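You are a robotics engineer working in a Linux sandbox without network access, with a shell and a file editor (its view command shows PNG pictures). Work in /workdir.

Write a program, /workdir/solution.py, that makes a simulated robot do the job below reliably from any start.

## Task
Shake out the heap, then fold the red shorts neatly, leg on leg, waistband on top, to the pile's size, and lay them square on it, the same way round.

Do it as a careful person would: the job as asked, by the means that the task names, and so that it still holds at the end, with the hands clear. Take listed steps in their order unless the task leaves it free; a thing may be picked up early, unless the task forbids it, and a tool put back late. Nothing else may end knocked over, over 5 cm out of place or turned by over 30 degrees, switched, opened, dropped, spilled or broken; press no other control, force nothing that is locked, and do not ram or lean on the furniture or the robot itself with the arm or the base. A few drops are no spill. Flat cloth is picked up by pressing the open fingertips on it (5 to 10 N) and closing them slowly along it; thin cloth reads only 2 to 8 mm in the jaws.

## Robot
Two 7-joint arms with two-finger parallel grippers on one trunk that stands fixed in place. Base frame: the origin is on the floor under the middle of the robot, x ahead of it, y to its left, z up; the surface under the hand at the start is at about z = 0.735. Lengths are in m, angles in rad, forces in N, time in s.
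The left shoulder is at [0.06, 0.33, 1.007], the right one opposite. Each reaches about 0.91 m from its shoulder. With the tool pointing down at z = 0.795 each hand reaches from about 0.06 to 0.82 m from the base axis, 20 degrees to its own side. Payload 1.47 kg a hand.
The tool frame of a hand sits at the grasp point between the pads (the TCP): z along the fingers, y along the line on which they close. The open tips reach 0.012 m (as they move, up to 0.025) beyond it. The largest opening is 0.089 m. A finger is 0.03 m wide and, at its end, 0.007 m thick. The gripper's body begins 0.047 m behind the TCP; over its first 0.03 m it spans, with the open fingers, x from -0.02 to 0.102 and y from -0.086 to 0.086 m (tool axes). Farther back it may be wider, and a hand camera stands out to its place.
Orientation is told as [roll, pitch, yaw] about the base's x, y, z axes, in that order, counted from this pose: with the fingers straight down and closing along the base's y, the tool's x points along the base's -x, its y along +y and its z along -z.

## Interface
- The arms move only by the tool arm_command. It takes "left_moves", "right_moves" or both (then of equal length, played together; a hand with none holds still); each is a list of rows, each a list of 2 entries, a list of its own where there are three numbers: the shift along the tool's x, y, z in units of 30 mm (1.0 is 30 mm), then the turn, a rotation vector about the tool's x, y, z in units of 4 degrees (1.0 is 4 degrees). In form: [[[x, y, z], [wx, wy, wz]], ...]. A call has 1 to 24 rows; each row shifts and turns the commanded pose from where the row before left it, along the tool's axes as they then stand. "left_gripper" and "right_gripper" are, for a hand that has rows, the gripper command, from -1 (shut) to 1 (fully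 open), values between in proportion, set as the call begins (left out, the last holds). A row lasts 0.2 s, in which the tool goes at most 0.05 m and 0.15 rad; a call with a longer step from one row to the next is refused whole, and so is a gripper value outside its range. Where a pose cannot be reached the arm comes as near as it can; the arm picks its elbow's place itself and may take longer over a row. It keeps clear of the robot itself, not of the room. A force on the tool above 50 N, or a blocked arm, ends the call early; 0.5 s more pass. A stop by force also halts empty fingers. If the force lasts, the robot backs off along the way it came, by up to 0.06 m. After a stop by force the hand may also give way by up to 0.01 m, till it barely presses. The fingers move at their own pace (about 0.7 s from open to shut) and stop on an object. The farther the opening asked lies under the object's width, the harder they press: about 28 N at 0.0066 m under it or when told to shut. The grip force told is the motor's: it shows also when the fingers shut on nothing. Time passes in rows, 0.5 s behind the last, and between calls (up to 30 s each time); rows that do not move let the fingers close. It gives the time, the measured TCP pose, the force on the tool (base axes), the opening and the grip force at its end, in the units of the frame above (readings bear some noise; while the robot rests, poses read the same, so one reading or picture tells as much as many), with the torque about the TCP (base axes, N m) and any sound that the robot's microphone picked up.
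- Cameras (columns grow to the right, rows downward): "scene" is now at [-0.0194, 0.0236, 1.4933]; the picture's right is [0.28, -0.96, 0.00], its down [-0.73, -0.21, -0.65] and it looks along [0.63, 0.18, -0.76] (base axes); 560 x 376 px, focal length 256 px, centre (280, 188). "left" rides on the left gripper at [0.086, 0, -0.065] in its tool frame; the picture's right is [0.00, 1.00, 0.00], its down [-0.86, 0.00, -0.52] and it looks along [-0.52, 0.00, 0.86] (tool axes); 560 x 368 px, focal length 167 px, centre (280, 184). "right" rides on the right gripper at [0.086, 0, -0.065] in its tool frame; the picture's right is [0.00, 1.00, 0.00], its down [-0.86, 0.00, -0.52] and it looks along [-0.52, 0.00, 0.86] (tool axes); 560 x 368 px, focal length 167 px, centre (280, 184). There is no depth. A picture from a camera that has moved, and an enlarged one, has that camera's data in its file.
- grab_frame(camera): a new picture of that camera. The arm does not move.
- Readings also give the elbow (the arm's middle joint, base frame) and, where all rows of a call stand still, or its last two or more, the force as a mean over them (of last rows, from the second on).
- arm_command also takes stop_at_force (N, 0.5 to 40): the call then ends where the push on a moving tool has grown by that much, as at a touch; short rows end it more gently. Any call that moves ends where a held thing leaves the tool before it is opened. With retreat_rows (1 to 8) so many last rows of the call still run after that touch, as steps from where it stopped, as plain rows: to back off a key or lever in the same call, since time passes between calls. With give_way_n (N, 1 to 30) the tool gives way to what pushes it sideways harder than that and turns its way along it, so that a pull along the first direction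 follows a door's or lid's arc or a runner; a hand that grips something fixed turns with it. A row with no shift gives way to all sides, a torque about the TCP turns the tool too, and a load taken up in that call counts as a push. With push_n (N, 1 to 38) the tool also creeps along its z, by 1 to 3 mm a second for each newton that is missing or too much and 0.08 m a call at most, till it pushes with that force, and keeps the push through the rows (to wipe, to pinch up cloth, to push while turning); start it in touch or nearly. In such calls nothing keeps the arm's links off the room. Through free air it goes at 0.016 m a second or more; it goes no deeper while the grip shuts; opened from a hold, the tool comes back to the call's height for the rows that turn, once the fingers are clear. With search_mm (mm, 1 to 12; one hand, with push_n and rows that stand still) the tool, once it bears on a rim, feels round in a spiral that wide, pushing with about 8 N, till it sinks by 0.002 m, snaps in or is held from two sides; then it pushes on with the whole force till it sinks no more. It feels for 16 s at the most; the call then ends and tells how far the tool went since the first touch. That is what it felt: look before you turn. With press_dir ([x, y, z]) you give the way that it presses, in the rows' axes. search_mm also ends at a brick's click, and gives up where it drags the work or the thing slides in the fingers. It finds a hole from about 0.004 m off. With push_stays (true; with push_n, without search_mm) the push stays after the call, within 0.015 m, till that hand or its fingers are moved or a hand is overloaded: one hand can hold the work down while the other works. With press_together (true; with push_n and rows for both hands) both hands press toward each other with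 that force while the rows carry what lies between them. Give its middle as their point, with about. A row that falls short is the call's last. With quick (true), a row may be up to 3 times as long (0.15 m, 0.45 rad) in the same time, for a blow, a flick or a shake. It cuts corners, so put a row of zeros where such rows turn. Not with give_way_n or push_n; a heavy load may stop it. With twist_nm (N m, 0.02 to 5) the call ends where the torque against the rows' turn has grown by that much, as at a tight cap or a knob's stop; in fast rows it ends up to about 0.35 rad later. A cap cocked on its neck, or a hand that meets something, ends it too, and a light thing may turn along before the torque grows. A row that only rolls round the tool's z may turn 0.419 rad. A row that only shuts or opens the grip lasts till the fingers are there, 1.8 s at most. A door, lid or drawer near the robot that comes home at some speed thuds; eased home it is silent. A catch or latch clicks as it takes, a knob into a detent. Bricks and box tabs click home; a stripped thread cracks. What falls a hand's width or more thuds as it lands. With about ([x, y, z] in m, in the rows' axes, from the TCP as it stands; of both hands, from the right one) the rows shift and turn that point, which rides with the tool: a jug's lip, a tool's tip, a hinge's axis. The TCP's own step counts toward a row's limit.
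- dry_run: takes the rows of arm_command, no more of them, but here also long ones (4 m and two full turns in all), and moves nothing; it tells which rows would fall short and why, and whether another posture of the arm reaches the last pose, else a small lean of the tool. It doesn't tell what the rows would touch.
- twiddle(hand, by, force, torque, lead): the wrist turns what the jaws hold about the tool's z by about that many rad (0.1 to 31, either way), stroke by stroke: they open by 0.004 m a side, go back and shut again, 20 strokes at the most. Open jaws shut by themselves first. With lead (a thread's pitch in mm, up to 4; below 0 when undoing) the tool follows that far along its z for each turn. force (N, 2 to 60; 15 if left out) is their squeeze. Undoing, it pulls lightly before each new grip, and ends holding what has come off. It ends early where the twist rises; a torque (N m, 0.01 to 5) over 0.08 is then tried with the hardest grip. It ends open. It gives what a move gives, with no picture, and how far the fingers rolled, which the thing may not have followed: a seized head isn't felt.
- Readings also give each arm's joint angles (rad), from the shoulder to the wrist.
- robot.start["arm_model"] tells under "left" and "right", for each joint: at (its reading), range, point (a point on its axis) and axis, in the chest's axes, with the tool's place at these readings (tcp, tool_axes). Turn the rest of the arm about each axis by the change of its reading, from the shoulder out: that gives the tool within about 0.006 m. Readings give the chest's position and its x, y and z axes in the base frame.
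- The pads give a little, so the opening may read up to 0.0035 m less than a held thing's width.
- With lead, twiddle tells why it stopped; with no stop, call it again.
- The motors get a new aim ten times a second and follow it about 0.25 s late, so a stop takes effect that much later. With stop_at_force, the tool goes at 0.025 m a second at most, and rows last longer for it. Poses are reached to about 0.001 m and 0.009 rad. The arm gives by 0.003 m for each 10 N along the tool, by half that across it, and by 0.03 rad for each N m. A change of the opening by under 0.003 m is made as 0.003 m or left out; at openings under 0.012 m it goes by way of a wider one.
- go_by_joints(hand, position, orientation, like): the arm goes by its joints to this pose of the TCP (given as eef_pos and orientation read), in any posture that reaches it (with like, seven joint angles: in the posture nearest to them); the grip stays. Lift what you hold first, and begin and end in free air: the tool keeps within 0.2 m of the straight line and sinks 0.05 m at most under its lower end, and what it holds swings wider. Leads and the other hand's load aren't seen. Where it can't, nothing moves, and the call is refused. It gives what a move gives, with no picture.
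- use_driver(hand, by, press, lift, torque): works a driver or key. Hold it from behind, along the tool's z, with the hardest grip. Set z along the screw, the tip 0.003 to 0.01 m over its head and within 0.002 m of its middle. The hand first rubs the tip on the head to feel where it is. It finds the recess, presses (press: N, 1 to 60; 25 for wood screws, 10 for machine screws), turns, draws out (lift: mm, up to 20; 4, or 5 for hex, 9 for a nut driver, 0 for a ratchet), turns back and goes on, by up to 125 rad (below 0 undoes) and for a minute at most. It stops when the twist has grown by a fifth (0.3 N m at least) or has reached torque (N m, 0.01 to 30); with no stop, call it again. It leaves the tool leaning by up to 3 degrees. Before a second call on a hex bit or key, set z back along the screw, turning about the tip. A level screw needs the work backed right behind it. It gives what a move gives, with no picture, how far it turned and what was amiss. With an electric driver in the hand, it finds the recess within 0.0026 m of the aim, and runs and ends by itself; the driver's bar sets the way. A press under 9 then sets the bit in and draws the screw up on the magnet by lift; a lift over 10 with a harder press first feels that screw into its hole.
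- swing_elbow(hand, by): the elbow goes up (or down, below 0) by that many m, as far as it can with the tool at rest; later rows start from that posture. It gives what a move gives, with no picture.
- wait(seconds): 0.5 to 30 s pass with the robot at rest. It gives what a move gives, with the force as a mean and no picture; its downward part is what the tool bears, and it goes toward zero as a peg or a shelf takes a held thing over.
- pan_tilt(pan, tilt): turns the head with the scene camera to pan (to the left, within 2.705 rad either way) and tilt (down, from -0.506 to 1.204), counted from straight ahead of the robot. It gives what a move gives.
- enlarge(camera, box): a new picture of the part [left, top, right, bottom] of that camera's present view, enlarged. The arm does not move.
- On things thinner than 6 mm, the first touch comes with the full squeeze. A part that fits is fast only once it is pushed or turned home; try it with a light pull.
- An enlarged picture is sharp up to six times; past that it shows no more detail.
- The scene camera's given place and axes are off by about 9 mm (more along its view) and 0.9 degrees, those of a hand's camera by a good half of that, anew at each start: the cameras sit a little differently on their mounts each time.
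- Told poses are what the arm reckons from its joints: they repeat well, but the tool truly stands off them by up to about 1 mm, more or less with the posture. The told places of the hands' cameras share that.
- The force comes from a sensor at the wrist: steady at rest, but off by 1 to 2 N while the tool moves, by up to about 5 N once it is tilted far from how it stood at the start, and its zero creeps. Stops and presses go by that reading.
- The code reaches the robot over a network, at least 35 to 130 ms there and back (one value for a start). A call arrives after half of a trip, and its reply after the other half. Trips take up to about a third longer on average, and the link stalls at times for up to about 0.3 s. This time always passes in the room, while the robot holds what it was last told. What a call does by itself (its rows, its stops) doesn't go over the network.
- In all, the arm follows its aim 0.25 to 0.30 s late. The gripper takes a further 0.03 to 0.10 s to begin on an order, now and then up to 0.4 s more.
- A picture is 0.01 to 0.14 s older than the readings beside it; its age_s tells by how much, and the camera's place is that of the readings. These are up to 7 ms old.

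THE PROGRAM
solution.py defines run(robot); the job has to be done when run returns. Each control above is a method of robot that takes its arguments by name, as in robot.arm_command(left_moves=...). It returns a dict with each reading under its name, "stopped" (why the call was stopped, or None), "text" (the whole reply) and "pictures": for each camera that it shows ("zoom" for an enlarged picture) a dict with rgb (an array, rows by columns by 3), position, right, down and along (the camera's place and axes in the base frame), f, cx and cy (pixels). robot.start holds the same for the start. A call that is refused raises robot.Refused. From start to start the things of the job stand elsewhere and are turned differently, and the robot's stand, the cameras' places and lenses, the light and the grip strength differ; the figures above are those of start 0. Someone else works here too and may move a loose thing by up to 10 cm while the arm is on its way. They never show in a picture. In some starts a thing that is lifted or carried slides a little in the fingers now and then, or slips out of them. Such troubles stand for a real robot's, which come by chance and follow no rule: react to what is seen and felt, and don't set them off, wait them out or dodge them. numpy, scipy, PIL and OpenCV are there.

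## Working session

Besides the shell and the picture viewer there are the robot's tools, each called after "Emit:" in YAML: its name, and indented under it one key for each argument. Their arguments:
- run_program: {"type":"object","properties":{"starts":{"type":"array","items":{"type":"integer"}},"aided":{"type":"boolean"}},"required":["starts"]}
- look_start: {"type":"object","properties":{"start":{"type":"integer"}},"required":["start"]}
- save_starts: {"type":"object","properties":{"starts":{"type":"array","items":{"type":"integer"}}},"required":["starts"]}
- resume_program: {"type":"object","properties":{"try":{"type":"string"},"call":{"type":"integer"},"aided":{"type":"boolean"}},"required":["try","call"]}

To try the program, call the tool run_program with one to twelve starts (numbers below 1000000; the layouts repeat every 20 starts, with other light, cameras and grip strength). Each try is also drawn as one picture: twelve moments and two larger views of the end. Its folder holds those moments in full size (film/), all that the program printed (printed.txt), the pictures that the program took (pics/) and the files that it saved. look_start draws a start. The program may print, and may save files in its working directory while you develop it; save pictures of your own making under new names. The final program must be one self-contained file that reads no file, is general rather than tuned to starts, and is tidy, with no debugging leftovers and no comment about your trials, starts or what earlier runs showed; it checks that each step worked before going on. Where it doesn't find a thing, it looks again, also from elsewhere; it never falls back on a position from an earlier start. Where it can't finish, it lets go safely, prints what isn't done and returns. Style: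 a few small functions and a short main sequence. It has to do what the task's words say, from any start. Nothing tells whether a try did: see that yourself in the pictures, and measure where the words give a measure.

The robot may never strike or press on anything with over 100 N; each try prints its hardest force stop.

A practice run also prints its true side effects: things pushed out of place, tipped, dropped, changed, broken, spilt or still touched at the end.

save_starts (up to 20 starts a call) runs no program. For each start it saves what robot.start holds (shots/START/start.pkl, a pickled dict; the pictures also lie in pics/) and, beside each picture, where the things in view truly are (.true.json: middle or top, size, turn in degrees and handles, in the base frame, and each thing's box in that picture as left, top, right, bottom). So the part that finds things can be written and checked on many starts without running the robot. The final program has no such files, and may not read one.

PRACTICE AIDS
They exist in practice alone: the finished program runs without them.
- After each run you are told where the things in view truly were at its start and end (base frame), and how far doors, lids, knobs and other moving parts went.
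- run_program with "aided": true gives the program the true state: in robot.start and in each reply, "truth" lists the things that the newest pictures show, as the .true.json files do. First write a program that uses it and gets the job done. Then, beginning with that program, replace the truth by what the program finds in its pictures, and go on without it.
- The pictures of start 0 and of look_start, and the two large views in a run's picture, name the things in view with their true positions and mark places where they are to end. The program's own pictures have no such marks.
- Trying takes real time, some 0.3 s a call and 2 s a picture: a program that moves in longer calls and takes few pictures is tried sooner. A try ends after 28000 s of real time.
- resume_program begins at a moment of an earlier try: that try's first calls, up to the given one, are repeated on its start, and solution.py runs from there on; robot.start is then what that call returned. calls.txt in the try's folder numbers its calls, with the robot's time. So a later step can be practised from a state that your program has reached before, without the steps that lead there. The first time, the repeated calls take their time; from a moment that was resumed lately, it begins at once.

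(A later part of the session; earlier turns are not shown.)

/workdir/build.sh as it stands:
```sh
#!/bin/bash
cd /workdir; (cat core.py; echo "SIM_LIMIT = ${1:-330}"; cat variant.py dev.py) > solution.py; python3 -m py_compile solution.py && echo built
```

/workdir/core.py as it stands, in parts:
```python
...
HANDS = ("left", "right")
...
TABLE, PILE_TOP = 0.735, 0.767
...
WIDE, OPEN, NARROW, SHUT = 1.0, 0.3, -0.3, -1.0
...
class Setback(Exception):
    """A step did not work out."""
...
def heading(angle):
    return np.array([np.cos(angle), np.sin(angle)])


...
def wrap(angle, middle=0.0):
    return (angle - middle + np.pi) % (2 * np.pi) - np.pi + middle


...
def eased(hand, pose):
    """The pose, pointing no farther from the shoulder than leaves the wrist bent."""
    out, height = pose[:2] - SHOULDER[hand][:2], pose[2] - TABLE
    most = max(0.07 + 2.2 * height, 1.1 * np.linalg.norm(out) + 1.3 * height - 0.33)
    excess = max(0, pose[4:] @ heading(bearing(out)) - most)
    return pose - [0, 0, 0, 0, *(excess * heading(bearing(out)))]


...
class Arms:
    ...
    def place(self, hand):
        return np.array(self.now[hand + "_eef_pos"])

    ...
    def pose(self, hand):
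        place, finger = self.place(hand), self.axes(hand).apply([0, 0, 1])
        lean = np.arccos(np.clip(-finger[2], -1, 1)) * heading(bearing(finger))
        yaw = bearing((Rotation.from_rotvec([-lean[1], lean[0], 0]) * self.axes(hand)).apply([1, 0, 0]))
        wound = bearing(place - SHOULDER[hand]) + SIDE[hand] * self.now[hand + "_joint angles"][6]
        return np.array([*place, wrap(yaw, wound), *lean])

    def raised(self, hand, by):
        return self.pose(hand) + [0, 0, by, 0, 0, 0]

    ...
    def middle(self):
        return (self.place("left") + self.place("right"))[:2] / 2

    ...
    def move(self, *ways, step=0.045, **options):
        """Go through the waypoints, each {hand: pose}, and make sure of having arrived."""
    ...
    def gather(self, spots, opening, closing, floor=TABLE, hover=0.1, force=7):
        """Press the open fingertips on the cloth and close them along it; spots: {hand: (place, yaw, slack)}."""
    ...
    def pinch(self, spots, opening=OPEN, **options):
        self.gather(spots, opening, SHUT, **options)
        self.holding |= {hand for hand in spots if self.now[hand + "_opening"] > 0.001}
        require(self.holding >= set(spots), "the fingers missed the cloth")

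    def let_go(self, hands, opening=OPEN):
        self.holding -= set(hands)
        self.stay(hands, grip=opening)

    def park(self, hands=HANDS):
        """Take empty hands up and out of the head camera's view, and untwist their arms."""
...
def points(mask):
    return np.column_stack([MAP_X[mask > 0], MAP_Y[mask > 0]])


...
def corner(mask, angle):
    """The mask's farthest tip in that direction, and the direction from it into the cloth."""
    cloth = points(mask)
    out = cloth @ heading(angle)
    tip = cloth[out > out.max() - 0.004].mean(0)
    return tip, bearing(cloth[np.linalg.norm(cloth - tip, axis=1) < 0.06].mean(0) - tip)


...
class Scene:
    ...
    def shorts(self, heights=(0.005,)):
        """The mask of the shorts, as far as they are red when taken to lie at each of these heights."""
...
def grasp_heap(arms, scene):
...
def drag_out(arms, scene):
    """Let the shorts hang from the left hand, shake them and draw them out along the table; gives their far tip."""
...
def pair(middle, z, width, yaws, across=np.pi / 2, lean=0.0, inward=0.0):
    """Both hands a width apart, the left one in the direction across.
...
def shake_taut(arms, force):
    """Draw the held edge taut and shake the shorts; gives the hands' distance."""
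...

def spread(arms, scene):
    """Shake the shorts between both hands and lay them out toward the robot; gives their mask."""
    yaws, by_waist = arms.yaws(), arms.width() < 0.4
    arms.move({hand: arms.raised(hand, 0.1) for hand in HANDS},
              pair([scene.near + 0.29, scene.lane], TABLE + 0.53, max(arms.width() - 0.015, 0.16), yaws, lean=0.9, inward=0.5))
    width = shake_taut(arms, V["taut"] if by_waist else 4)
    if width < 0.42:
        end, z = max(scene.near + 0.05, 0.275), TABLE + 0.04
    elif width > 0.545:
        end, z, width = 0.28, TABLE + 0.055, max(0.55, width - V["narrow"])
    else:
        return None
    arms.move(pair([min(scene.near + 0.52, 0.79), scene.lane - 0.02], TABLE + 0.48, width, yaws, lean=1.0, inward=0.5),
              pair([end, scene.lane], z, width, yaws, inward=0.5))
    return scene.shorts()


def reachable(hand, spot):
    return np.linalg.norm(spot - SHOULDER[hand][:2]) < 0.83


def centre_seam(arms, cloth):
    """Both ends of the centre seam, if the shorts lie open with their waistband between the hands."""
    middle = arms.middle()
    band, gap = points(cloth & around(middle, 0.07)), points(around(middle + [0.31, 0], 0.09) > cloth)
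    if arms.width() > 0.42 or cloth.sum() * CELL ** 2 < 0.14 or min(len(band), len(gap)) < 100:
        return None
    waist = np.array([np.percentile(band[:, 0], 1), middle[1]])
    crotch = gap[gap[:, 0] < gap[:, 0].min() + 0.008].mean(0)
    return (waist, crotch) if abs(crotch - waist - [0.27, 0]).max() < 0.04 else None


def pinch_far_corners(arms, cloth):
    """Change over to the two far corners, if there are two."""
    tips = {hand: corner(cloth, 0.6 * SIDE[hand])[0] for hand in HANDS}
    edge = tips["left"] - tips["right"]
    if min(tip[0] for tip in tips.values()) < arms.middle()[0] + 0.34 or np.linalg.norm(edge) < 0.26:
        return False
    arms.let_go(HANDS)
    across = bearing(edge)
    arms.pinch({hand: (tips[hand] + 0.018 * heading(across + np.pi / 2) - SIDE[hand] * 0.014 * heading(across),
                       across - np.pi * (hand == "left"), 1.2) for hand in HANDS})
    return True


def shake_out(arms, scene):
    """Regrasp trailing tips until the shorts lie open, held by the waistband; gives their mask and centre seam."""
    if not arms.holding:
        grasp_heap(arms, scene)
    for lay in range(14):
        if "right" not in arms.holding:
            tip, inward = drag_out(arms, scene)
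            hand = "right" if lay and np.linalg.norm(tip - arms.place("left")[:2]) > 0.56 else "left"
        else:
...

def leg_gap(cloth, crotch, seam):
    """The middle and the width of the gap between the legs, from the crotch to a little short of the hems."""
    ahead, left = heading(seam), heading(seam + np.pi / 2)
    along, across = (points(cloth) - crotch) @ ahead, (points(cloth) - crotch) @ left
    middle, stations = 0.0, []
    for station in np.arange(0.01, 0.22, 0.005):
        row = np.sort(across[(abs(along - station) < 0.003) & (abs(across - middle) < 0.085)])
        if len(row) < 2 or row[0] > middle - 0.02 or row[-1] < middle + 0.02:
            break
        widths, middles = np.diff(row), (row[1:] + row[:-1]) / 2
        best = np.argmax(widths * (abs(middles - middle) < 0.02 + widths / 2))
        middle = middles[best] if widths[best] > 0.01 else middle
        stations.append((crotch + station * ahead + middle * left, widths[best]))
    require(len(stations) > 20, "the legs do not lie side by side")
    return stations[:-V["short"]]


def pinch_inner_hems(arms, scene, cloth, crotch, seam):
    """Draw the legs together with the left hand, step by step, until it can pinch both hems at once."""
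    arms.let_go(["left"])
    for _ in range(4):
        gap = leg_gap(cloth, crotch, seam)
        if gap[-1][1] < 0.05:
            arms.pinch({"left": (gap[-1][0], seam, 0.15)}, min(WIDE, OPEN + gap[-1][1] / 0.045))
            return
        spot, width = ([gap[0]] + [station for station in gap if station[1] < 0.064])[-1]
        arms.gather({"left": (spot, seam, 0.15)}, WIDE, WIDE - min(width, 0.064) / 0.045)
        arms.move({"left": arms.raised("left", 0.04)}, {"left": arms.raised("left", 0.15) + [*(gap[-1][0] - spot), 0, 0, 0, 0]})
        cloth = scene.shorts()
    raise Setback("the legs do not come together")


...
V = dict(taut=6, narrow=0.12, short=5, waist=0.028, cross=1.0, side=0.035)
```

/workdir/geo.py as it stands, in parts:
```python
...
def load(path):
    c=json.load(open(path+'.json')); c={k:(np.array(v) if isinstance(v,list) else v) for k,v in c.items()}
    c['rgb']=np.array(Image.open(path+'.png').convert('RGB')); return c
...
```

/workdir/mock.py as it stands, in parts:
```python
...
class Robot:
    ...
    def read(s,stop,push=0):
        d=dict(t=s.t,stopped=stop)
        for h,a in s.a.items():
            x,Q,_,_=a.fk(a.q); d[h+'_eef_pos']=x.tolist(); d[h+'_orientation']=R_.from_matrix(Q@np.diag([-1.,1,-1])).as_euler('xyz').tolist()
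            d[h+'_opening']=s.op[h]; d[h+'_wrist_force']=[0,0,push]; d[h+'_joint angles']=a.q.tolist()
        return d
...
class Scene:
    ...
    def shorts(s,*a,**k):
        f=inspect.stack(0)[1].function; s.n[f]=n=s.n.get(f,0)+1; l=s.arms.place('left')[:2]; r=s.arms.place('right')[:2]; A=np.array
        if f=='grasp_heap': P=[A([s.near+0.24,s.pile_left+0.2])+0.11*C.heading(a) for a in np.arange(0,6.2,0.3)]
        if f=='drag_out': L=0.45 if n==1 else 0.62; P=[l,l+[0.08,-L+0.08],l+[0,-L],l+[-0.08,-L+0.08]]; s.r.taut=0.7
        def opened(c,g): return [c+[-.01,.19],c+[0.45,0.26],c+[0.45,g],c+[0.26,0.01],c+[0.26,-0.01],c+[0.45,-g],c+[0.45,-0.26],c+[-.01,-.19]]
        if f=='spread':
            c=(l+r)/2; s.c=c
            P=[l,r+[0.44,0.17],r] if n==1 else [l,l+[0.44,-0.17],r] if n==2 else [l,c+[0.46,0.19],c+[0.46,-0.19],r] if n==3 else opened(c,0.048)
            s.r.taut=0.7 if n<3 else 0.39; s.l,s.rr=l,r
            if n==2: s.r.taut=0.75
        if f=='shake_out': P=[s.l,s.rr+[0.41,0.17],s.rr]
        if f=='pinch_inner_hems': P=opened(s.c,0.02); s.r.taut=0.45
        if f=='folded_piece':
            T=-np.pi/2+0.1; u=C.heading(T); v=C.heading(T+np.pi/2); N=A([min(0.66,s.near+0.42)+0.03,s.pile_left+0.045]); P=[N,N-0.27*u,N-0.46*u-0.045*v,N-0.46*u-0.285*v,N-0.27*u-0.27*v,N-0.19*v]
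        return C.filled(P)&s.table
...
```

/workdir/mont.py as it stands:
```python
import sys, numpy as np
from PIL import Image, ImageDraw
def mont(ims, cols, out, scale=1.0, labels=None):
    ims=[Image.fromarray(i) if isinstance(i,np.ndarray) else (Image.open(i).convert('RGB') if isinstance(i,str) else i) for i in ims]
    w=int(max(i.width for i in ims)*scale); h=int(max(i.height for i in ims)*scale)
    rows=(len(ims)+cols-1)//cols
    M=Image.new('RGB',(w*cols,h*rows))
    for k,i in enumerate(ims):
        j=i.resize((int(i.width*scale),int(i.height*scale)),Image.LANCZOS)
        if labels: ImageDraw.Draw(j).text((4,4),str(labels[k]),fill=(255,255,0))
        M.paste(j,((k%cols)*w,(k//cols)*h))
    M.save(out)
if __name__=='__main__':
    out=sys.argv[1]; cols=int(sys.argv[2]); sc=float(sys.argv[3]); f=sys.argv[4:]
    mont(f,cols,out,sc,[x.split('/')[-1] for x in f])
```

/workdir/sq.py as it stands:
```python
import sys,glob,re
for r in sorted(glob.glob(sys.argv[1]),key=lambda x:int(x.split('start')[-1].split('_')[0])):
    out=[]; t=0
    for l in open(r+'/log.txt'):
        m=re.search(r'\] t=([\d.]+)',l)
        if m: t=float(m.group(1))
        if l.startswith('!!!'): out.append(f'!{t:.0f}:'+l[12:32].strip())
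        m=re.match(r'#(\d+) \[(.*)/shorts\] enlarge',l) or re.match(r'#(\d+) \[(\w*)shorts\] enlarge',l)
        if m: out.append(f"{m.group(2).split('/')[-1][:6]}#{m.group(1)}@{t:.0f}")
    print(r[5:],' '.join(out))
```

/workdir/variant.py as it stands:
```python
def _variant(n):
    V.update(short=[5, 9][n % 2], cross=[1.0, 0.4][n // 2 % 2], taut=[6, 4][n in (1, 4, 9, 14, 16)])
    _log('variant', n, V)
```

```bash
cd /workdir && python3 - <<'EOF'
s=open('core.py').read()
a=s.index("def spread(arms, scene):"); b=s.index("def centre_seam(")
s=s[:a]+'''def spread(arms, scene):
    """Shake the shorts between both hands and lay them out toward the robot, unless they hang by a side seam."""
    yaws, by_waist = arms.yaws(), arms.width() < 0.4
    arms.move({hand: arms.raised(hand, 0.1) for hand in HANDS},
              pair([scene.near + 0.29, scene.lane], TABLE + 0.53, max(arms.width() - 0.015, 0.16), yaws, lean=0.9, inward=0.5))
    width, z = shake_taut(arms, V["taut"] if by_waist else 4), TABLE + 0.04
    if 0.42 < width < 0.545:
        return False
    if width > 0.42:
        width, z = max(0.55, width - V["narrow"]), TABLE + 0.055
    arms.move(pair([min(scene.near + 0.52, 0.79), scene.lane - 0.02], TABLE + 0.48, width, yaws, lean=1.0, inward=0.5),
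              pair([max(scene.near + 0.05, 0.275), scene.lane], z, width, yaws, inward=0.5))
    return True


def draw_near(arms, scene, cloth):
    """Draw the shorts toward the robot until their far end is within reach; gives their mask."""
    by = min(points(cloth)[:, 0].max() - 0.72, arms.middle()[0] - 0.28)
    if by < 0.02:
        return cloth
    arms.move({hand: eased(hand, arms.pose(hand) - [by, 0, 0, 0, 0, 0]) for hand in HANDS})
    return scene.shorts()


'''+s[b:]
s=s.replace("arms.middle()[0] + 0.34 or np.linalg.norm(edge) < 0.26:","arms.middle()[0] + 0.24 or np.linalg.norm(edge) < 0.3:")
a=s.index("def shake_out(arms, scene):"); b=s.index("def leg_gap(")
s=s[:a]+'''def pinch_tip(arms, hand, tip, inward):
    if hand in arms.holding:
        arms.let_go([hand])
    arms.pinch({hand: (tip + 0.018 * heading(inward), wrap(2 * inward + np.pi) / 2, 1.57)})


def shake_out(arms, scene):
    """Regrasp trailing tips until the shorts lie open, held by the waistband; gives their mask and centre seam."""
    if not arms.holding:
        grasp_heap(arms, scene)
    for lay in range(14):
        if "right" not in arms.holding:
            tip, inward = drag_out(arms, scene)
            long = np.linalg.norm(tip - arms.place("left")[:2]) > 0.56
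            pinch_tip(arms, "right" if lay and long else "left", tip, inward)
            continue
        if spread(arms, scene):
            cloth = scene.shorts()
            seam = centre_seam(arms, cloth)
            if seam:
                return cloth, *seam
            cloth = draw_near(arms, scene, cloth)
            if pinch_far_corners(arms, cloth):
                continue
            tip, inward = corner(cloth, 0)
            if tip[0] > arms.middle()[0] + 0.33 and arms.width() > 0.5:
                pinch_tip(arms, min(HANDS, key=lambda hand: abs(arms.place(hand)[1] - tip[1])), tip, inward)
                continue
            pinch_tip(arms, "left", tip, inward)
        arms.let_go(["right"])
        arms.park(["right"])
    raise Setback("the shorts stay tangled")


'''+s[b:]
s=s.replace('''        arms.gather({"left": (spot, seam, 0.15)}, WIDE, WIDE - min(width, 0.064) / 0.045)
        arms.move({"left": arms.raised("left", 0.04)}, {"left": arms.raised("left", 0.15) + [*(gap[-1][0] - spot), 0, 0, 0, 0]})
''','''        closing = WIDE - min(width, 0.064) / 0.045
        arms.gather({"left": (spot, seam, 0.15)}, WIDE, closing)
        arms.move({"left": arms.raised("left", 0.015)})
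        arms.move({"left": arms.raised("left", 0.04)}, {"left": arms.raised("left", 0.15) + [*(gap[-1][0] - spot), 0, 0, 0, 0]},
                  grip=min(WIDE, closing + 0.2))
''')
open('core.py','w').write(s)
m=open('mock.py').read()
m=m.replace("        if f=='spread':\n","        if f=='draw_near': P=[p+[l[0]-s.l[0],0] for p in s.P]\n        if f=='shake_out':\n").replace("        if f=='shake_out': P=[s.l,s.rr+[0.41,0.17],s.rr]\n","").replace("s.l,s.rr=l,r","s.l,s.rr,s.P=l,r,P")
open('mock.py','w').write(m)
EOF
grep -n "reachable" core.py; (python3 mock.py 0 1 2 3 4 > m0.txt 2>&1 & python3 mock.py 5 6 7 8 9 > m1.txt 2>&1 & python3 mock.py 10 11 12 13 14 > m2.txt 2>&1 & python3 mock.py 15 16 17 18 19 > m3.txt 2>&1; wait); cat m0.txt m1.txt m2.txt m3.txt | cut -c1-250
```

```text
0 done 220
1 done 221
2 BAD 150.6 pinch_in_line/pinch/gather {'err': 0.0, 'arm': -0.018, 'body': 0.039, 'low': 0.041, 'wall': 0.066, 'dq': 0.176} r[0.29, 0.28, 0.77, -0.0, 0.35, -0.0] q[1.4, 0.8, -0.1, 1.5, -0.4, 0.8, 1.6]
2 BAD 159.4 fold_leg_on_leg/lift_and_turn {'err': 0.0, 'arm': 0.011, 'body': 0.05, 'low': 0.046, 'wall': 0.066, 'dq': 0.17} l[0.42, 0.49, 1.13, 1.54, -0.0, -0.15] q[-0.5, -0.2, -0.0, 1.8, 0.1, 1.6, 1.0] r[0.42, 0.08, 1.12, 1.54, 0.0, 0.15] q[0.8, 0.2
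2 BAD 211.0 fold_onto_pile {'err': 0.0, 'arm': 0.024, 'body': 0.11, 'low': 0.092, 'wall': 0.244, 'dq': 0.159} l[0.33, -0.03, 0.81, -1.3, 0.28, -0.11] q[0.9, 0.1, -0.0, 2.5, -0.6, 0.3, 0.1] r[0.35, -0.25, 0.81, 1.59, -0.18, -0.07] q[0.3, -0.1, 0.0, 2.
2 BAD 212.8 fold_onto_pile/release {'err': 0.0, 'arm': 0.024, 'body': 0.131, 'low': 0.1, 'wall': 0.463, 'dq': 0.179} l[0.28, -0.03, 0.86, -1.3, 0.28, -0.11] q[1.0, -0.1, 0.0, 2.6, -0.4, 0.5, 0.1] r[0.3, -0.25, 0.86, 1.59, -0.18, -0.07] q[0.3, -0.4, 0
2 BAD 217.4 fold_onto_pile/release/park {'err': 0.0, 'arm': 0.025, 'body': 0.133, 'low': 0.183, 'wall': 0.367, 'dq': 0.198} l[0.4, 0.63, 1.02, 0.0, -0.0, 0.0] q[-0.6, -0.1, -0.1, 2.0, -0.0, 1.2, -0.7] r[0.4, -0.63, 1.02, -0.0, -0.0, -0.0] q[-0.7, -0.
2 done 217
3 done 220
4 done 226
5 done 224
6 BAD 153.4 pinch_in_line/pinch/gather {'err': 0.0, 'arm': 0.002, 'body': 0.143, 'low': 0.042, 'wall': 0.093, 'dq': 0.178} r[0.39, 0.26, 0.77, 0.0, 0.35, 0.0] q[1.2, 0.9, -0.1, 1.4, -0.3, 0.8, 1.4]
6 done 220
7 BAD 147.2 fold_leg_on_leg/pinch_inner_hems {'err': 0.0, 'arm': 0.23, 'body': 0.174, 'low': 0.047, 'wall': 0.06, 'dq': 0.167} l[0.7, 0.05, 0.93, -0.0, 0.15, -0.06] q[0.4, 0.7, -0.0, 1.1, -0.0, 1.1, 0.4]
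7 BAD 148.8 pinch_inner_hems/pinch/gather {'err': 0.0, 'arm': 0.239, 'body': 0.174, 'low': 0.047, 'wall': 0.048, 'dq': 0.191} l[0.7, 0.05, 0.77, -0.0, 0.0, -0.0] q[0.4, 1.1, 0.0, 0.9, -0.0, 1.1, 0.4]
7 BAD 155.6 fold_leg_on_leg/pinch_in_line {'err': 0.0, 'arm': 0.256, 'body': 0.174, 'low': 0.041, 'wall': 0.048, 'dq': 0.12} l[0.7, 0.06, 0.78, -0.0, -0.0, -0.65] q[0.1, 0.9, 0.2, 1.3, 0.6, 0.8, -0.2] r[0.28, -0.13, 0.82, 1.57, -0.43, 0.2] q[0.5, -0.
7 BAD 160.6 pinch_in_line/pinch/gather {'err': 0.0, 'arm': 0.156, 'body': 0.149, 'low': 0.041, 'wall': 0.048, 'dq': 0.189} r[0.29, 0.05, 0.77, -0.0, 0.35, -0.0] q[1.1, 0.2, -0.1, 2.4, -0.8, 0.4, 1.8]
7 BAD 169.0 fold_leg_on_leg/lift_and_turn {'err': 0.0, 'arm': 0.18, 'body': 0.165, 'low': 0.051, 'wall': 0.048, 'dq': 0.293} l[0.42, 0.26, 1.13, 1.55, -0.0, -0.15] q[0.0, -0.4, 0.0, 2.0, 0.2, 1.5, 1.6] r[0.42, -0.15, 1.12, 1.55, 0.0, 0.15] q[0.5, -0.
7 done 224
8 BAD 153.2 pinch_in_line/pinch/gather {'err': 0.0, 'arm': -0.019, 'body': 0.089, 'low': 0.042, 'wall': 0.075, 'dq': 0.18} r[0.34, 0.29, 0.77, -0.0, 0.35, -0.0] q[1.3, 0.9, -0.1, 1.4, -0.3, 0.8, 1.5]
8 BAD 162.0 fold_leg_on_leg/lift_and_turn {'err': 0.0, 'arm': 0.014, 'body': 0.097, 'low': 0.047, 'wall': 0.075, 'dq': 0.157} l[0.42, 0.49, 1.13, 1.55, -0.0, -0.15] q[-0.5, -0.2, -0.0, 1.8, 0.1, 1.6, 1.1] r[0.42, 0.08, 1.12, 1.55, 0.0, 0.15] q[0.8, 0
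8 done 219
9 done 217
10 done 223
11 done 220
12 BAD 217.8 fold_onto_pile/release {'err': 0.013, 'arm': 0.049, 'body': 0.118, 'low': 0.084, 'wall': 0.423, 'dq': 0.142} l[0.4, -0.29, 0.86, -1.26, 0.56, -0.22] q[1.3, 0.7, -0.1, 1.6, -0.7, 0.6, 0.4] r[0.47, -0.5, 0.86, 1.87, 0.38, 0.21] q[-0.6, -0.
12 done 223
13 done 222
14 done 223
15 done 220
16 BAD 152.2 pinch_in_line/pinch/gather {'err': 0.0, 'arm': 0.014, 'body': 0.118, 'low': 0.04, 'wall': 0.072, 'dq': 0.179} r[0.36, 0.23, 0.77, 0.0, 0.35, 0.0] q[1.3, 0.7, -0.1, 1.6, -0.4, 0.7, 1.5]
16 BAD 216.8 fold_onto_pile/release/park {'err': 0.0, 'arm': 0.029, 'body': 0.139, 'low': 0.162, 'wall': 0.437, 'dq': 0.187} l[0.4, 0.63, 1.02, 0.0, -0.0, 0.0] q[-0.6, -0.1, -0.1, 2.0, -0.0, 1.2, -0.7] r[0.4, -0.63, 1.02, -0.0, -0.0, -0.0] q[-0.7, -0
16 done 217
17 done 219
18 done 222
19 done 219
```

```bash
cd /workdir && ./build.sh 290 && cp core.py core_012.py
```

```text
built
```

Emit:
run_program:
  starts: [0,1,2,3,4,5,6,7,8,9,14,16]
  aided: true

```text
start 0: the program ran to its end; ended at 291 s after 129 calls; force stops 0; side effects: shorts is still touched; picture: runs/012_start0/film.png
truly, at the start (base frame, m): red football shorts middle [0.581, 0.169, 0.768], its own corners (two of the hem, then the upper outer ends) [[0.53, 0.179, 0.736], [0.535, 0.061, 0.736], [0.644, 0.047, 0.739], [0.671, 0.197, 0.738]], the middle of its top edge [0.6, 0.092, 0.736], 18% lying open; folded red shorts middle [0.667, -0.266, 0.759], turned -79.0 degrees; folded red shorts middle [0.661, -0.261, 0.743], turned -81.0 degrees
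truly, at the end (base frame, m): red football shorts middle [0.419, 0.146, 0.996], its own corners (two of the hem, then the upper outer ends) [[0.43, 0.379, 0.861], [0.41, 0.379, 0.882], [0.36, -0.06, 0.953], [0.455, -0.079, 0.935]], the middle of its top edge [0.406, -0.098, 1.096], 16% lying open
truly, parts that move: light switch rocker turns from -7 (shut) to 7 (open) degrees: 7 at the start, 7 to 7 on the way, 7 at the end
time limit

start 1: the program ran to its end; ended at 290 s after 125 calls; force stops 0; side effects: kit towel was pushed out of place; shorts is still touched; picture: runs/012_start1/film.png
truly, at the start (base frame, m): red football shorts middle [0.529, 0.051, 0.768], its own corners (two of the hem, then the upper outer ends) [[0.58, 0.042, 0.736], [0.575, 0.159, 0.736], [0.466, 0.173, 0.739], [0.439, 0.024, 0.738]], the middle of its top edge [0.51, 0.128, 0.736], 18% lying open; folded red shorts middle [0.579, -0.278, 0.759], turned -83.0 degrees; folded red shorts middle [0.572, -0.276, 0.743], turned -86.0 degrees
truly, at the end (base frame, m): red football shorts middle [0.484, 0.095, 0.746], its own corners (two of the hem, then the upper outer ends) [[0.295, 0.384, 0.778], [0.302, -0.208, 0.8], [0.697, -0.084, 0.749], [0.694, 0.263, 0.74]], the middle of its top edge [0.697, 0.09, 0.738], 73% lying open; towel middle [0.482, 0.407, 0.741], its own corners [[0.643, 0.323, 0.737], [0.627, 0.38, 0.738], [0.376, 0.302, 0.736], [0.477, 0.456, 0.736]], 40% lying open; folded red shorts middle [0.579, -0.28, 0.759], turned -84.0 degrees; folded red shorts middle [0.572, -0.277, 0.743], turned -86.0 degrees
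truly, parts that move: light switch rocker turns from -7 (shut) to 7 (open) degrees: 7 at the start, 7 to 7 on the way, 7 at the end
time limit

start 2: the program ran to its end; ended at 291 s after 124 calls; force stops 0; side effects: shorts is still touched; picture: runs/012_start2/film.png
truly, at the start (base frame, m): red football shorts middle [0.481, 0.219, 0.768], its own corners (two of the hem, then the upper outer ends) [[0.43, 0.229, 0.736], [0.435, 0.111, 0.736], [0.544, 0.097, 0.739], [0.571, 0.246, 0.738]], the middle of its top edge [0.5, 0.142, 0.736], 18% lying open; folded red shorts middle [0.451, -0.158, 0.759], turned -86.0 degrees; folded red shorts middle [0.444, -0.158, 0.743], turned -88.0 degrees
truly, at the end (base frame, m): red football shorts middle [0.404, 0.208, 0.746], its own corners (two of the hem, then the upper outer ends) [[0.309, 0.505, 0.769], [0.706, 0.083, 0.751], [0.301, -0.032, 0.762], [0.458, 0.183, 0.745]], the middle of its top edge [0.354, 0.046, 0.741], 59% lying open; folded red shorts middle [0.444, -0.158, 0.743], turned -88.0 degrees; folded red shorts middle [0.454, -0.162, 0.759], turned -86.0 degrees
truly, parts that move: light switch rocker turns from -7 (shut) to 7 (open) degrees: 7 at the start, 7 to 7 on the way, 7 at the end
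Starting over: the cloth slipped from the fingers
Starting over: an arm did not get through
time limit

start 3: the program ran to its end; ended at 261 s after 126 calls; force stops 0; side effects: none; picture: runs/012_start3/film.png
truly, at the start (base frame, m): red football shorts middle [0.529, 0.051, 0.768], its own corners (two of the hem, then the upper outer ends) [[0.58, 0.041, 0.736], [0.575, 0.159, 0.736], [0.466, 0.173, 0.739], [0.439, 0.024, 0.738]], the middle of its top edge [0.51, 0.128, 0.736], 18% lying open; folded red shorts middle [0.543, -0.327, 0.759], turned -110.0 degrees; folded red shorts middle [0.548, -0.313, 0.743], turned -113.0 degrees
truly, at the end (base frame, m): red football shorts middle [0.544, -0.305, 0.779], its own corners (two of the hem, then the upper outer ends) [[0.527, -0.424, 0.768], [0.558, -0.431, 0.772], [0.665, -0.423, 0.755], [0.628, -0.426, 0.798]], the middle of its top edge [0.732, -0.278, 0.795], 29% lying open; folded red shorts middle [0.543, -0.327, 0.759], turned -110.0 degrees; folded red shorts middle [0.548, -0.313, 0.743], turned -113.0 degrees
truly, parts that move: light switch rocker turns from -7 (shut) to 7 (open) degrees: 7 at the start, 7 to 7 on the way, 7 at the end
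returned at 261.2

start 4: the program ran to its end; ended at 295 s after 115 calls; force stops 0; side effects: shorts is still touched; picture: runs/012_start4/film.png
truly, at the start (base frame, m): red football shorts middle [0.531, 0.019, 0.768], its own corners (two of the hem, then the upper outer ends) [[0.48, 0.029, 0.736], [0.485, -0.089, 0.736], [0.594, -0.103, 0.739], [0.621, 0.046, 0.738]], the middle of its top edge [0.55, -0.058, 0.736], 18% lying open; folded red shorts middle [0.609, -0.428, 0.759], turned -99.0 degrees
truly, at the end (base frame, m): red football shorts middle [0.437, 0.052, 0.747], its own corners (two of the hem, then the upper outer ends) [[0.757, 0.165, 0.748], [0.317, -0.237, 0.76], [0.509, 0.039, 0.74], [0.332, 0.297, 0.786]], the middle of its top edge [0.4, 0.199, 0.737], 57% lying open; folded red shorts middle [0.609, -0.428, 0.759], turned -99.0 degrees; folded red shorts middle [0.605, -0.419, 0.743], turned -102.0 degrees
truly, parts that move: light switch rocker turns from -7 (shut) to 7 (open) degrees: 7 at the start, 7 to 7 on the way, 7 at the end
time limit

start 5: the program ran to its end; ended at 290 s after 116 calls; force stops 0; side effects: shorts is still touched; picture: runs/012_start5/film.png
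truly, at the start (base frame, m): red football shorts middle [0.581, 0.069, 0.768], its own corners (two of the hem, then the upper outer ends) [[0.53, 0.079, 0.736], [0.535, -0.039, 0.736], [0.644, -0.053, 0.739], [0.671, 0.097, 0.738]], the middle of its top edge [0.6, -0.008, 0.736], 18% lying open; folded red shorts middle [0.607, -0.381, 0.759], turned -93.0 degrees; folded red shorts middle [0.599, -0.379, 0.743], turned -95.0 degrees
truly, at the end (base frame, m): red football shorts middle [0.647, 0.069, 1.048], its own corners (two of the hem, then the upper outer ends) [[0.601, -0.106, 0.802], [0.686, 0.242, 0.799], [0.649, 0.243, 1.248], [0.628, -0.114, 1.263]], the middle of its top edge [0.637, 0.06, 1.279], 12% lying open
truly, parts that move: light switch rocker turns from -7 (shut) to 7 (open) degrees: 7 at the start, 7 to 7 on the way, 7 at the end
time limit

start 6: the program ran to its end; ended at 291 s after 142 calls; force stops 0; side effects: none; picture: runs/012_start6/film.png
truly, at the start (base frame, m): red football shorts middle [0.581, 0.219, 0.768], its own corners (two of the hem, then the upper outer ends) [[0.53, 0.229, 0.736], [0.535, 0.111, 0.736], [0.644, 0.097, 0.739], [0.671, 0.247, 0.738]], the middle of its top edge [0.6, 0.142, 0.736], 18% lying open; folded red shorts middle [0.581, -0.174, 0.759], turned -74.0 degrees; folded red shorts middle [0.572, -0.167, 0.743], turned -76.0 degrees
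truly, at the end (base frame, m): red football shorts middle [0.563, 0.009, 0.764], its own corners (two of the hem, then the upper outer ends) [[0.653, 0.056, 0.736], [0.623, -0.138, 0.77], [0.683, -0.068, 0.789], [0.714, 0.071, 0.746]], the middle of its top edge [0.685, 0.109, 0.772], 32% lying open
truly, parts that move: light switch rocker turns from -7 (shut) to 7 (open) degrees: 7 at the start, 7 to 7 on the way, 7 at the end
time limit

start 7: the program ran to its end; ended at 235 s after 113 calls; force stops 0; side effects: none; picture: runs/012_start7/film.png
truly, at the start (base frame, m): red football shorts middle [0.431, 0.019, 0.768], its own corners (two of the hem, then the upper outer ends) [[0.38, 0.029, 0.736], [0.385, -0.089, 0.736], [0.494, -0.103, 0.739], [0.521, 0.046, 0.738]], the middle of its top edge [0.45, -0.058, 0.736], 18% lying open; folded red shorts middle [0.463, -0.397, 0.759], turned -99.0 degrees; folded red shorts middle [0.458, -0.388, 0.743], turned -101.0 degrees
truly, at the end (base frame, m): red football shorts middle [0.462, -0.36, 0.781], its own corners (two of the hem, then the upper outer ends) [[0.476, -0.472, 0.773], [0.541, -0.474, 0.771], [0.592, -0.457, 0.771], [0.575, -0.463, 0.805]], the middle of its top edge [0.641, -0.301, 0.797], 29% lying open; folded red shorts middle [0.463, -0.397, 0.759], turned -99.0 degrees; folded red shorts middle [0.458, -0.388, 0.743], turned -101.0 degrees
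truly, parts that move: light switch rocker turns from -7 (shut) to 7 (open) degrees: 7 at the start, 7 to 7 on the way, 7 at the end
returned at 235.1

start 8: the program ran to its end; ended at 291 s after 131 calls; force stops 0; side effects: shorts is still touched; picture: runs/012_start8/film.png
truly, at the start (base frame, m): red football shorts middle [0.529, 0.151, 0.768], its own corners (two of the hem, then the upper outer ends) [[0.58, 0.141, 0.736], [0.575, 0.259, 0.736], [0.466, 0.273, 0.739], [0.439, 0.124, 0.738]], the middle of its top edge [0.51, 0.228, 0.736], 18% lying open; folded red shorts middle [0.591, -0.164, 0.759], turned -86.0 degrees; folded red shorts middle [0.584, -0.163, 0.743], turned -89.0 degrees
truly, at the end (base frame, m): red football shorts middle [0.563, 0.245, 0.743], its own corners (two of the hem, then the upper outer ends) [[0.44, 0.492, 0.748], [0.454, 0.481, 0.752], [0.508, 0.041, 0.771], [0.49, 0.017, 0.746]], the middle of its top edge [0.65, 0.0, 0.76], 47% lying open; towel middle [0.797, 0.567, 0.753], its own corners [[0.835, 0.606, 0.736], [0.878, 0.498, 0.736], [0.818, 0.454, 0.736], [0.724, 0.628, 0.736]], 30% lying open; folded red shorts middle [0.584, -0.163, 0.743], turned -89.0 degrees; folded red shorts middle [0.591, -0.164, 0.759], turned -86.0 degrees
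truly, parts that move: light switch rocker turns from -7 (shut) to 7 (open) degrees: 7 at the start, 7 to 7 on the way, 7 at the end
time limit

start 9: the program ran to its end; ended at 292 s after 121 calls; force stops 0; side effects: shorts is still touched; picture: runs/012_start9/film.png
truly, at the start (base frame, m): red football shorts middle [0.529, 0.151, 0.768], its own corners (two of the hem, then the upper outer ends) [[0.58, 0.141, 0.736], [0.575, 0.259, 0.736], [0.466, 0.273, 0.739], [0.439, 0.124, 0.738]], the middle of its top edge [0.51, 0.228, 0.736], 18% lying open; folded red shorts middle [0.498, -0.283, 0.759], turned -92.0 degrees; folded red shorts middle [0.489, -0.282, 0.743], turned -94.0 degrees
truly, at the end (base frame, m): red football shorts middle [0.593, 0.167, 1.163], its own corners (two of the hem, then the upper outer ends) [[0.6, 0.456, 1.251], [0.613, -0.132, 1.249], [0.655, 0.17, 1.196], [0.529, 0.219, 0.953]], the middle of its top edge [0.513, 0.185, 1.133], 16% lying open; light switch rocker middle [0.936, 0.55, 1.193], turned to 7.0 degrees (shut -7.0, open 7.0)
truly, parts that move: light switch rocker turns from -7 (shut) to 7 (open) degrees: 7 at the start, 7 to 7 on the way, 7 at the end
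time limit

start 14: the program ran to its end; ended at 282 s after 131 calls; force stops 0; side effects: none; picture: runs/012_start14/film.png
truly, at the start (base frame, m): red football shorts middle [0.529, 0.051, 0.768], its own corners (two of the hem, then the upper outer ends) [[0.58, 0.042, 0.736], [0.575, 0.159, 0.736], [0.466, 0.173, 0.739], [0.439, 0.024, 0.738]], the middle of its top edge [0.51, 0.128, 0.736], 18% lying open; folded red shorts middle [0.626, -0.384, 0.759], turned -88.0 degrees; folded red shorts middle [0.619, -0.385, 0.743], turned -90.0 degrees
truly, at the end (base frame, m): red football shorts middle [0.615, -0.266, 0.769], its own corners (two of the hem, then the upper outer ends) [[0.634, -0.383, 0.769], [0.642, -0.411, 0.769], [0.774, -0.299, 0.737], [0.758, -0.302, 0.792]], the middle of its top edge [0.769, -0.122, 0.751], 32% lying open; folded red shorts middle [0.626, -0.384, 0.759], turned -88.0 degrees; folded red shorts middle [0.619, -0.385, 0.743], turned -90.0 degrees
truly, parts that move: light switch rocker turns from -7 (shut) to 7 (open) degrees: 7 at the start, 7 to 7 on the way, 7 at the end
returned at 281.8

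start 16: the program ran to its end; ended at 292 s after 130 calls; force stops 0; side effects: shorts is still touched; picture: runs/012_start16/film.png
truly, at the start (base frame, m): red football shorts middle [0.529, 0.151, 0.768], its own corners (two of the hem, then the upper outer ends) [[0.58, 0.142, 0.736], [0.575, 0.259, 0.736], [0.466, 0.273, 0.739], [0.439, 0.124, 0.738]], the middle of its top edge [0.51, 0.228, 0.736], 18% lying open; folded red shorts middle [0.552, -0.176, 0.759], turned -92.0 degrees; folded red shorts middle [0.544, -0.174, 0.743], turned -95.0 degrees
truly, at the end (base frame, m): red football shorts middle [0.553, 0.259, 0.747], its own corners (two of the hem, then the upper outer ends) [[0.478, 0.482, 0.766], [0.491, 0.486, 0.763], [0.494, 0.054, 0.745], [0.513, 0.061, 0.758]], the middle of its top edge [0.685, 0.038, 0.742], 43% lying open; towel middle [0.796, 0.568, 0.753], its own corners [[0.835, 0.607, 0.736], [0.878, 0.499, 0.736], [0.804, 0.45, 0.736], [0.724, 0.629, 0.736]], 30% lying open; folded red shorts middle [0.544, -0.174, 0.743], turned -95.0 degrees; folded red shorts middle [0.552, -0.176, 0.759], turned -92.0 degrees
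truly, parts that move: light switch rocker turns from -7 (shut) to 7 (open) degrees: 7 at the start, 7 to 7 on the way, 7 at the end
time limit
```

```bash
cd /workdir && python3 sq.py 'runs/012*'; ls runs/012_start3 runs/012_start7; python3 - <<'EOF'
import glob,pickle,numpy as np,cv2
from mont import mont
from PIL import Image
ims=[];lab=[]
for k in (3,7,14):
    fs=sorted(glob.glob(f'runs/012_start{k}/look*'))
    i=[j for j,f in enumerate(fs) if 'pinch_inner' in f][0]
    for f in fs[i-1:]:
        d=pickle.load(open(f,'rb')); im=d['cam']['rgb']; ims.append(cv2.resize(im,(470,int(470*im.shape[0]/im.shape[1])))); lab.append(f[9:-4].replace('start','').replace('look',''))
    H=max(i.shape[0] for i in ims); ims=[np.pad(i,((0,H-i.shape[0]),(0,0),(0,0))) for i in ims]
    mont(ims,4,f'view/r{k}.png',1.0,lab); ims=[];lab=[]
EOF
```

```text
012_start0 grasp_#17@19 drag_o#23@40 drag_o#32@61 shake_#41@85 drag_o#52@114 drag_o#61@139 drag_o#72@166 shake_#81@188 draw_n#83@190 shake_#93@215 draw_n#95@216 shake_#105@244 pinch_#114@261
012_start1 grasp_#17@23 drag_o#23@42 drag_o#32@64 shake_#41@88 drag_o#53@118 shake_#62@142 draw_n#64@144 shake_#74@170 draw_n#76@172 shake_#86@199 draw_n#88@201 shake_#98@229 draw_n#100@231 shake_#112@262 draw_n#114@264 shake_#124@289
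012_start2 grasp_#17@22 !35:the cloth slipped fr grasp_#23@41 drag_o#29@63 drag_o#38@85 shake_#47@110 shake_#57@135 pinch_#66@153 !171:an arm did not get t drag_o#84@194 drag_o#94@216 drag_o#103@238 drag_o#114@266 shake_#123@290
012_start3 grasp_#17@19 drag_o#23@36 drag_o#32@57 shake_#41@78 draw_n#43@80 shake_#53@105 draw_n#55@106 shake_#67@140 pinch_#76@156 folded#101@205
012_start4 grasp_#17@20 drag_o#23@42 drag_o#32@64 shake_#41@90 shake_#51@121 shake_#62@151 shake_#74@189 shake_#84@214 shake_#95@242 drag_o#107@272
012_start5 grasp_#17@20 drag_o#23@42 drag_o#32@64 shake_#41@86 drag_o#53@119 shake_#62@145 drag_o#76@186 drag_o#85@210 shake_#94@237 draw_n#96@239 shake_#106@268 draw_n#108@270
012_start6 grasp_#16@18 drag_o#22@35 drag_o#31@55 drag_o#40@76 shake_#49@98 draw_n#51@99 shake_#62@125 draw_n#64@127 shake_#77@164 pinch_#86@179 pinch_#94@191 folded#118@238
012_start7 grasp_#17@22 drag_o#23@40 drag_o#32@62 shake_#42@85 shake_#53@113 pinch_#62@130 folded#88@181
012_start8 grasp_#17@21 drag_o#23@40 drag_o#32@62 shake_#41@85 drag_o#52@119 drag_o#61@141 shake_#70@164 draw_n#72@166 shake_#82@190 draw_n#84@191 shake_#96@221 pinch_#105@239 pinch_#113@251
012_start9 grasp_#17@23 drag_o#23@44 drag_o#32@65 shake_#41@89 drag_o#52@121 drag_o#61@142 shake_#70@164 shake_#80@190 draw_n#82@191 shake_#92@216 shake_#102@239 shake_#113@268
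012_start14 grasp_#17@20 drag_o#23@38 drag_o#32@61 shake_#42@88 shake_#52@117 draw_n#54@119 shake_#66@150 pinch_#75@167 pinch_#83@180 folded#105@227
012_start16 grasp_#17@18 drag_o#23@39 drag_o#32@59 shake_#41@86 drag_o#54@124 shake_#63@146 draw_n#65@147 shake_#75@176 draw_n#77@178 shake_#87@201 pinch_#96@218 folded#119@266
runs/012_start3:
calls.txt
film
film.png
log.txt
look01_pile.pkl
look02_grasp_heap.pkl
look03_drag_out.pkl
look04_drag_out.pkl
look05_shake_out.pkl
look06_draw_near.pkl
look07_shake_out.pkl
look08_draw_near.pkl
look09_shake_out.pkl
look10_pinch_inner_hems.pkl
look11_x_pinch_inner_hems_pinch.pkl
look12_x_pinch_in_line_pinch.pkl
look13_x_fold_leg_on_leg_shake.pkl
look14_x_release_let_go.pkl
look15_folded_piece.pkl
look16_pile.pkl
look17_x_pinch_in_line_pinch.pkl
look18_x_fold_onto_pile_shake.pkl
look19_x_fold_onto_pile_stay.pkl
look20_x_release_let_go.pkl
look21_pile.pkl
pics
printed.txt
solution.py

runs/012_start7:
calls.txt
film
film.png
log.txt
look01_pile.pkl
look02_grasp_heap.pkl
look03_drag_out.pkl
look04_drag_out.pkl
look05_shake_out.pkl
look06_shake_out.pkl
look07_pinch_inner_hems.pkl
look08_x_pinch_inner_hems_pinch.pkl
look09_x_pinch_in_line_pinch.pkl
look10_x_fold_leg_on_leg_shake.pkl
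look11_x_release_let_go.pkl
look12_folded_piece.pkl
look13_pile.pkl
look14_x_pinch_in_line_pinch.pkl
look15_x_fold_onto_pile_shake.pkl
look16_x_fold_onto_pile_stay.pkl
look17_x_release_let_go.pkl
look18_pile.pkl
pics
printed.txt
solution.py
```

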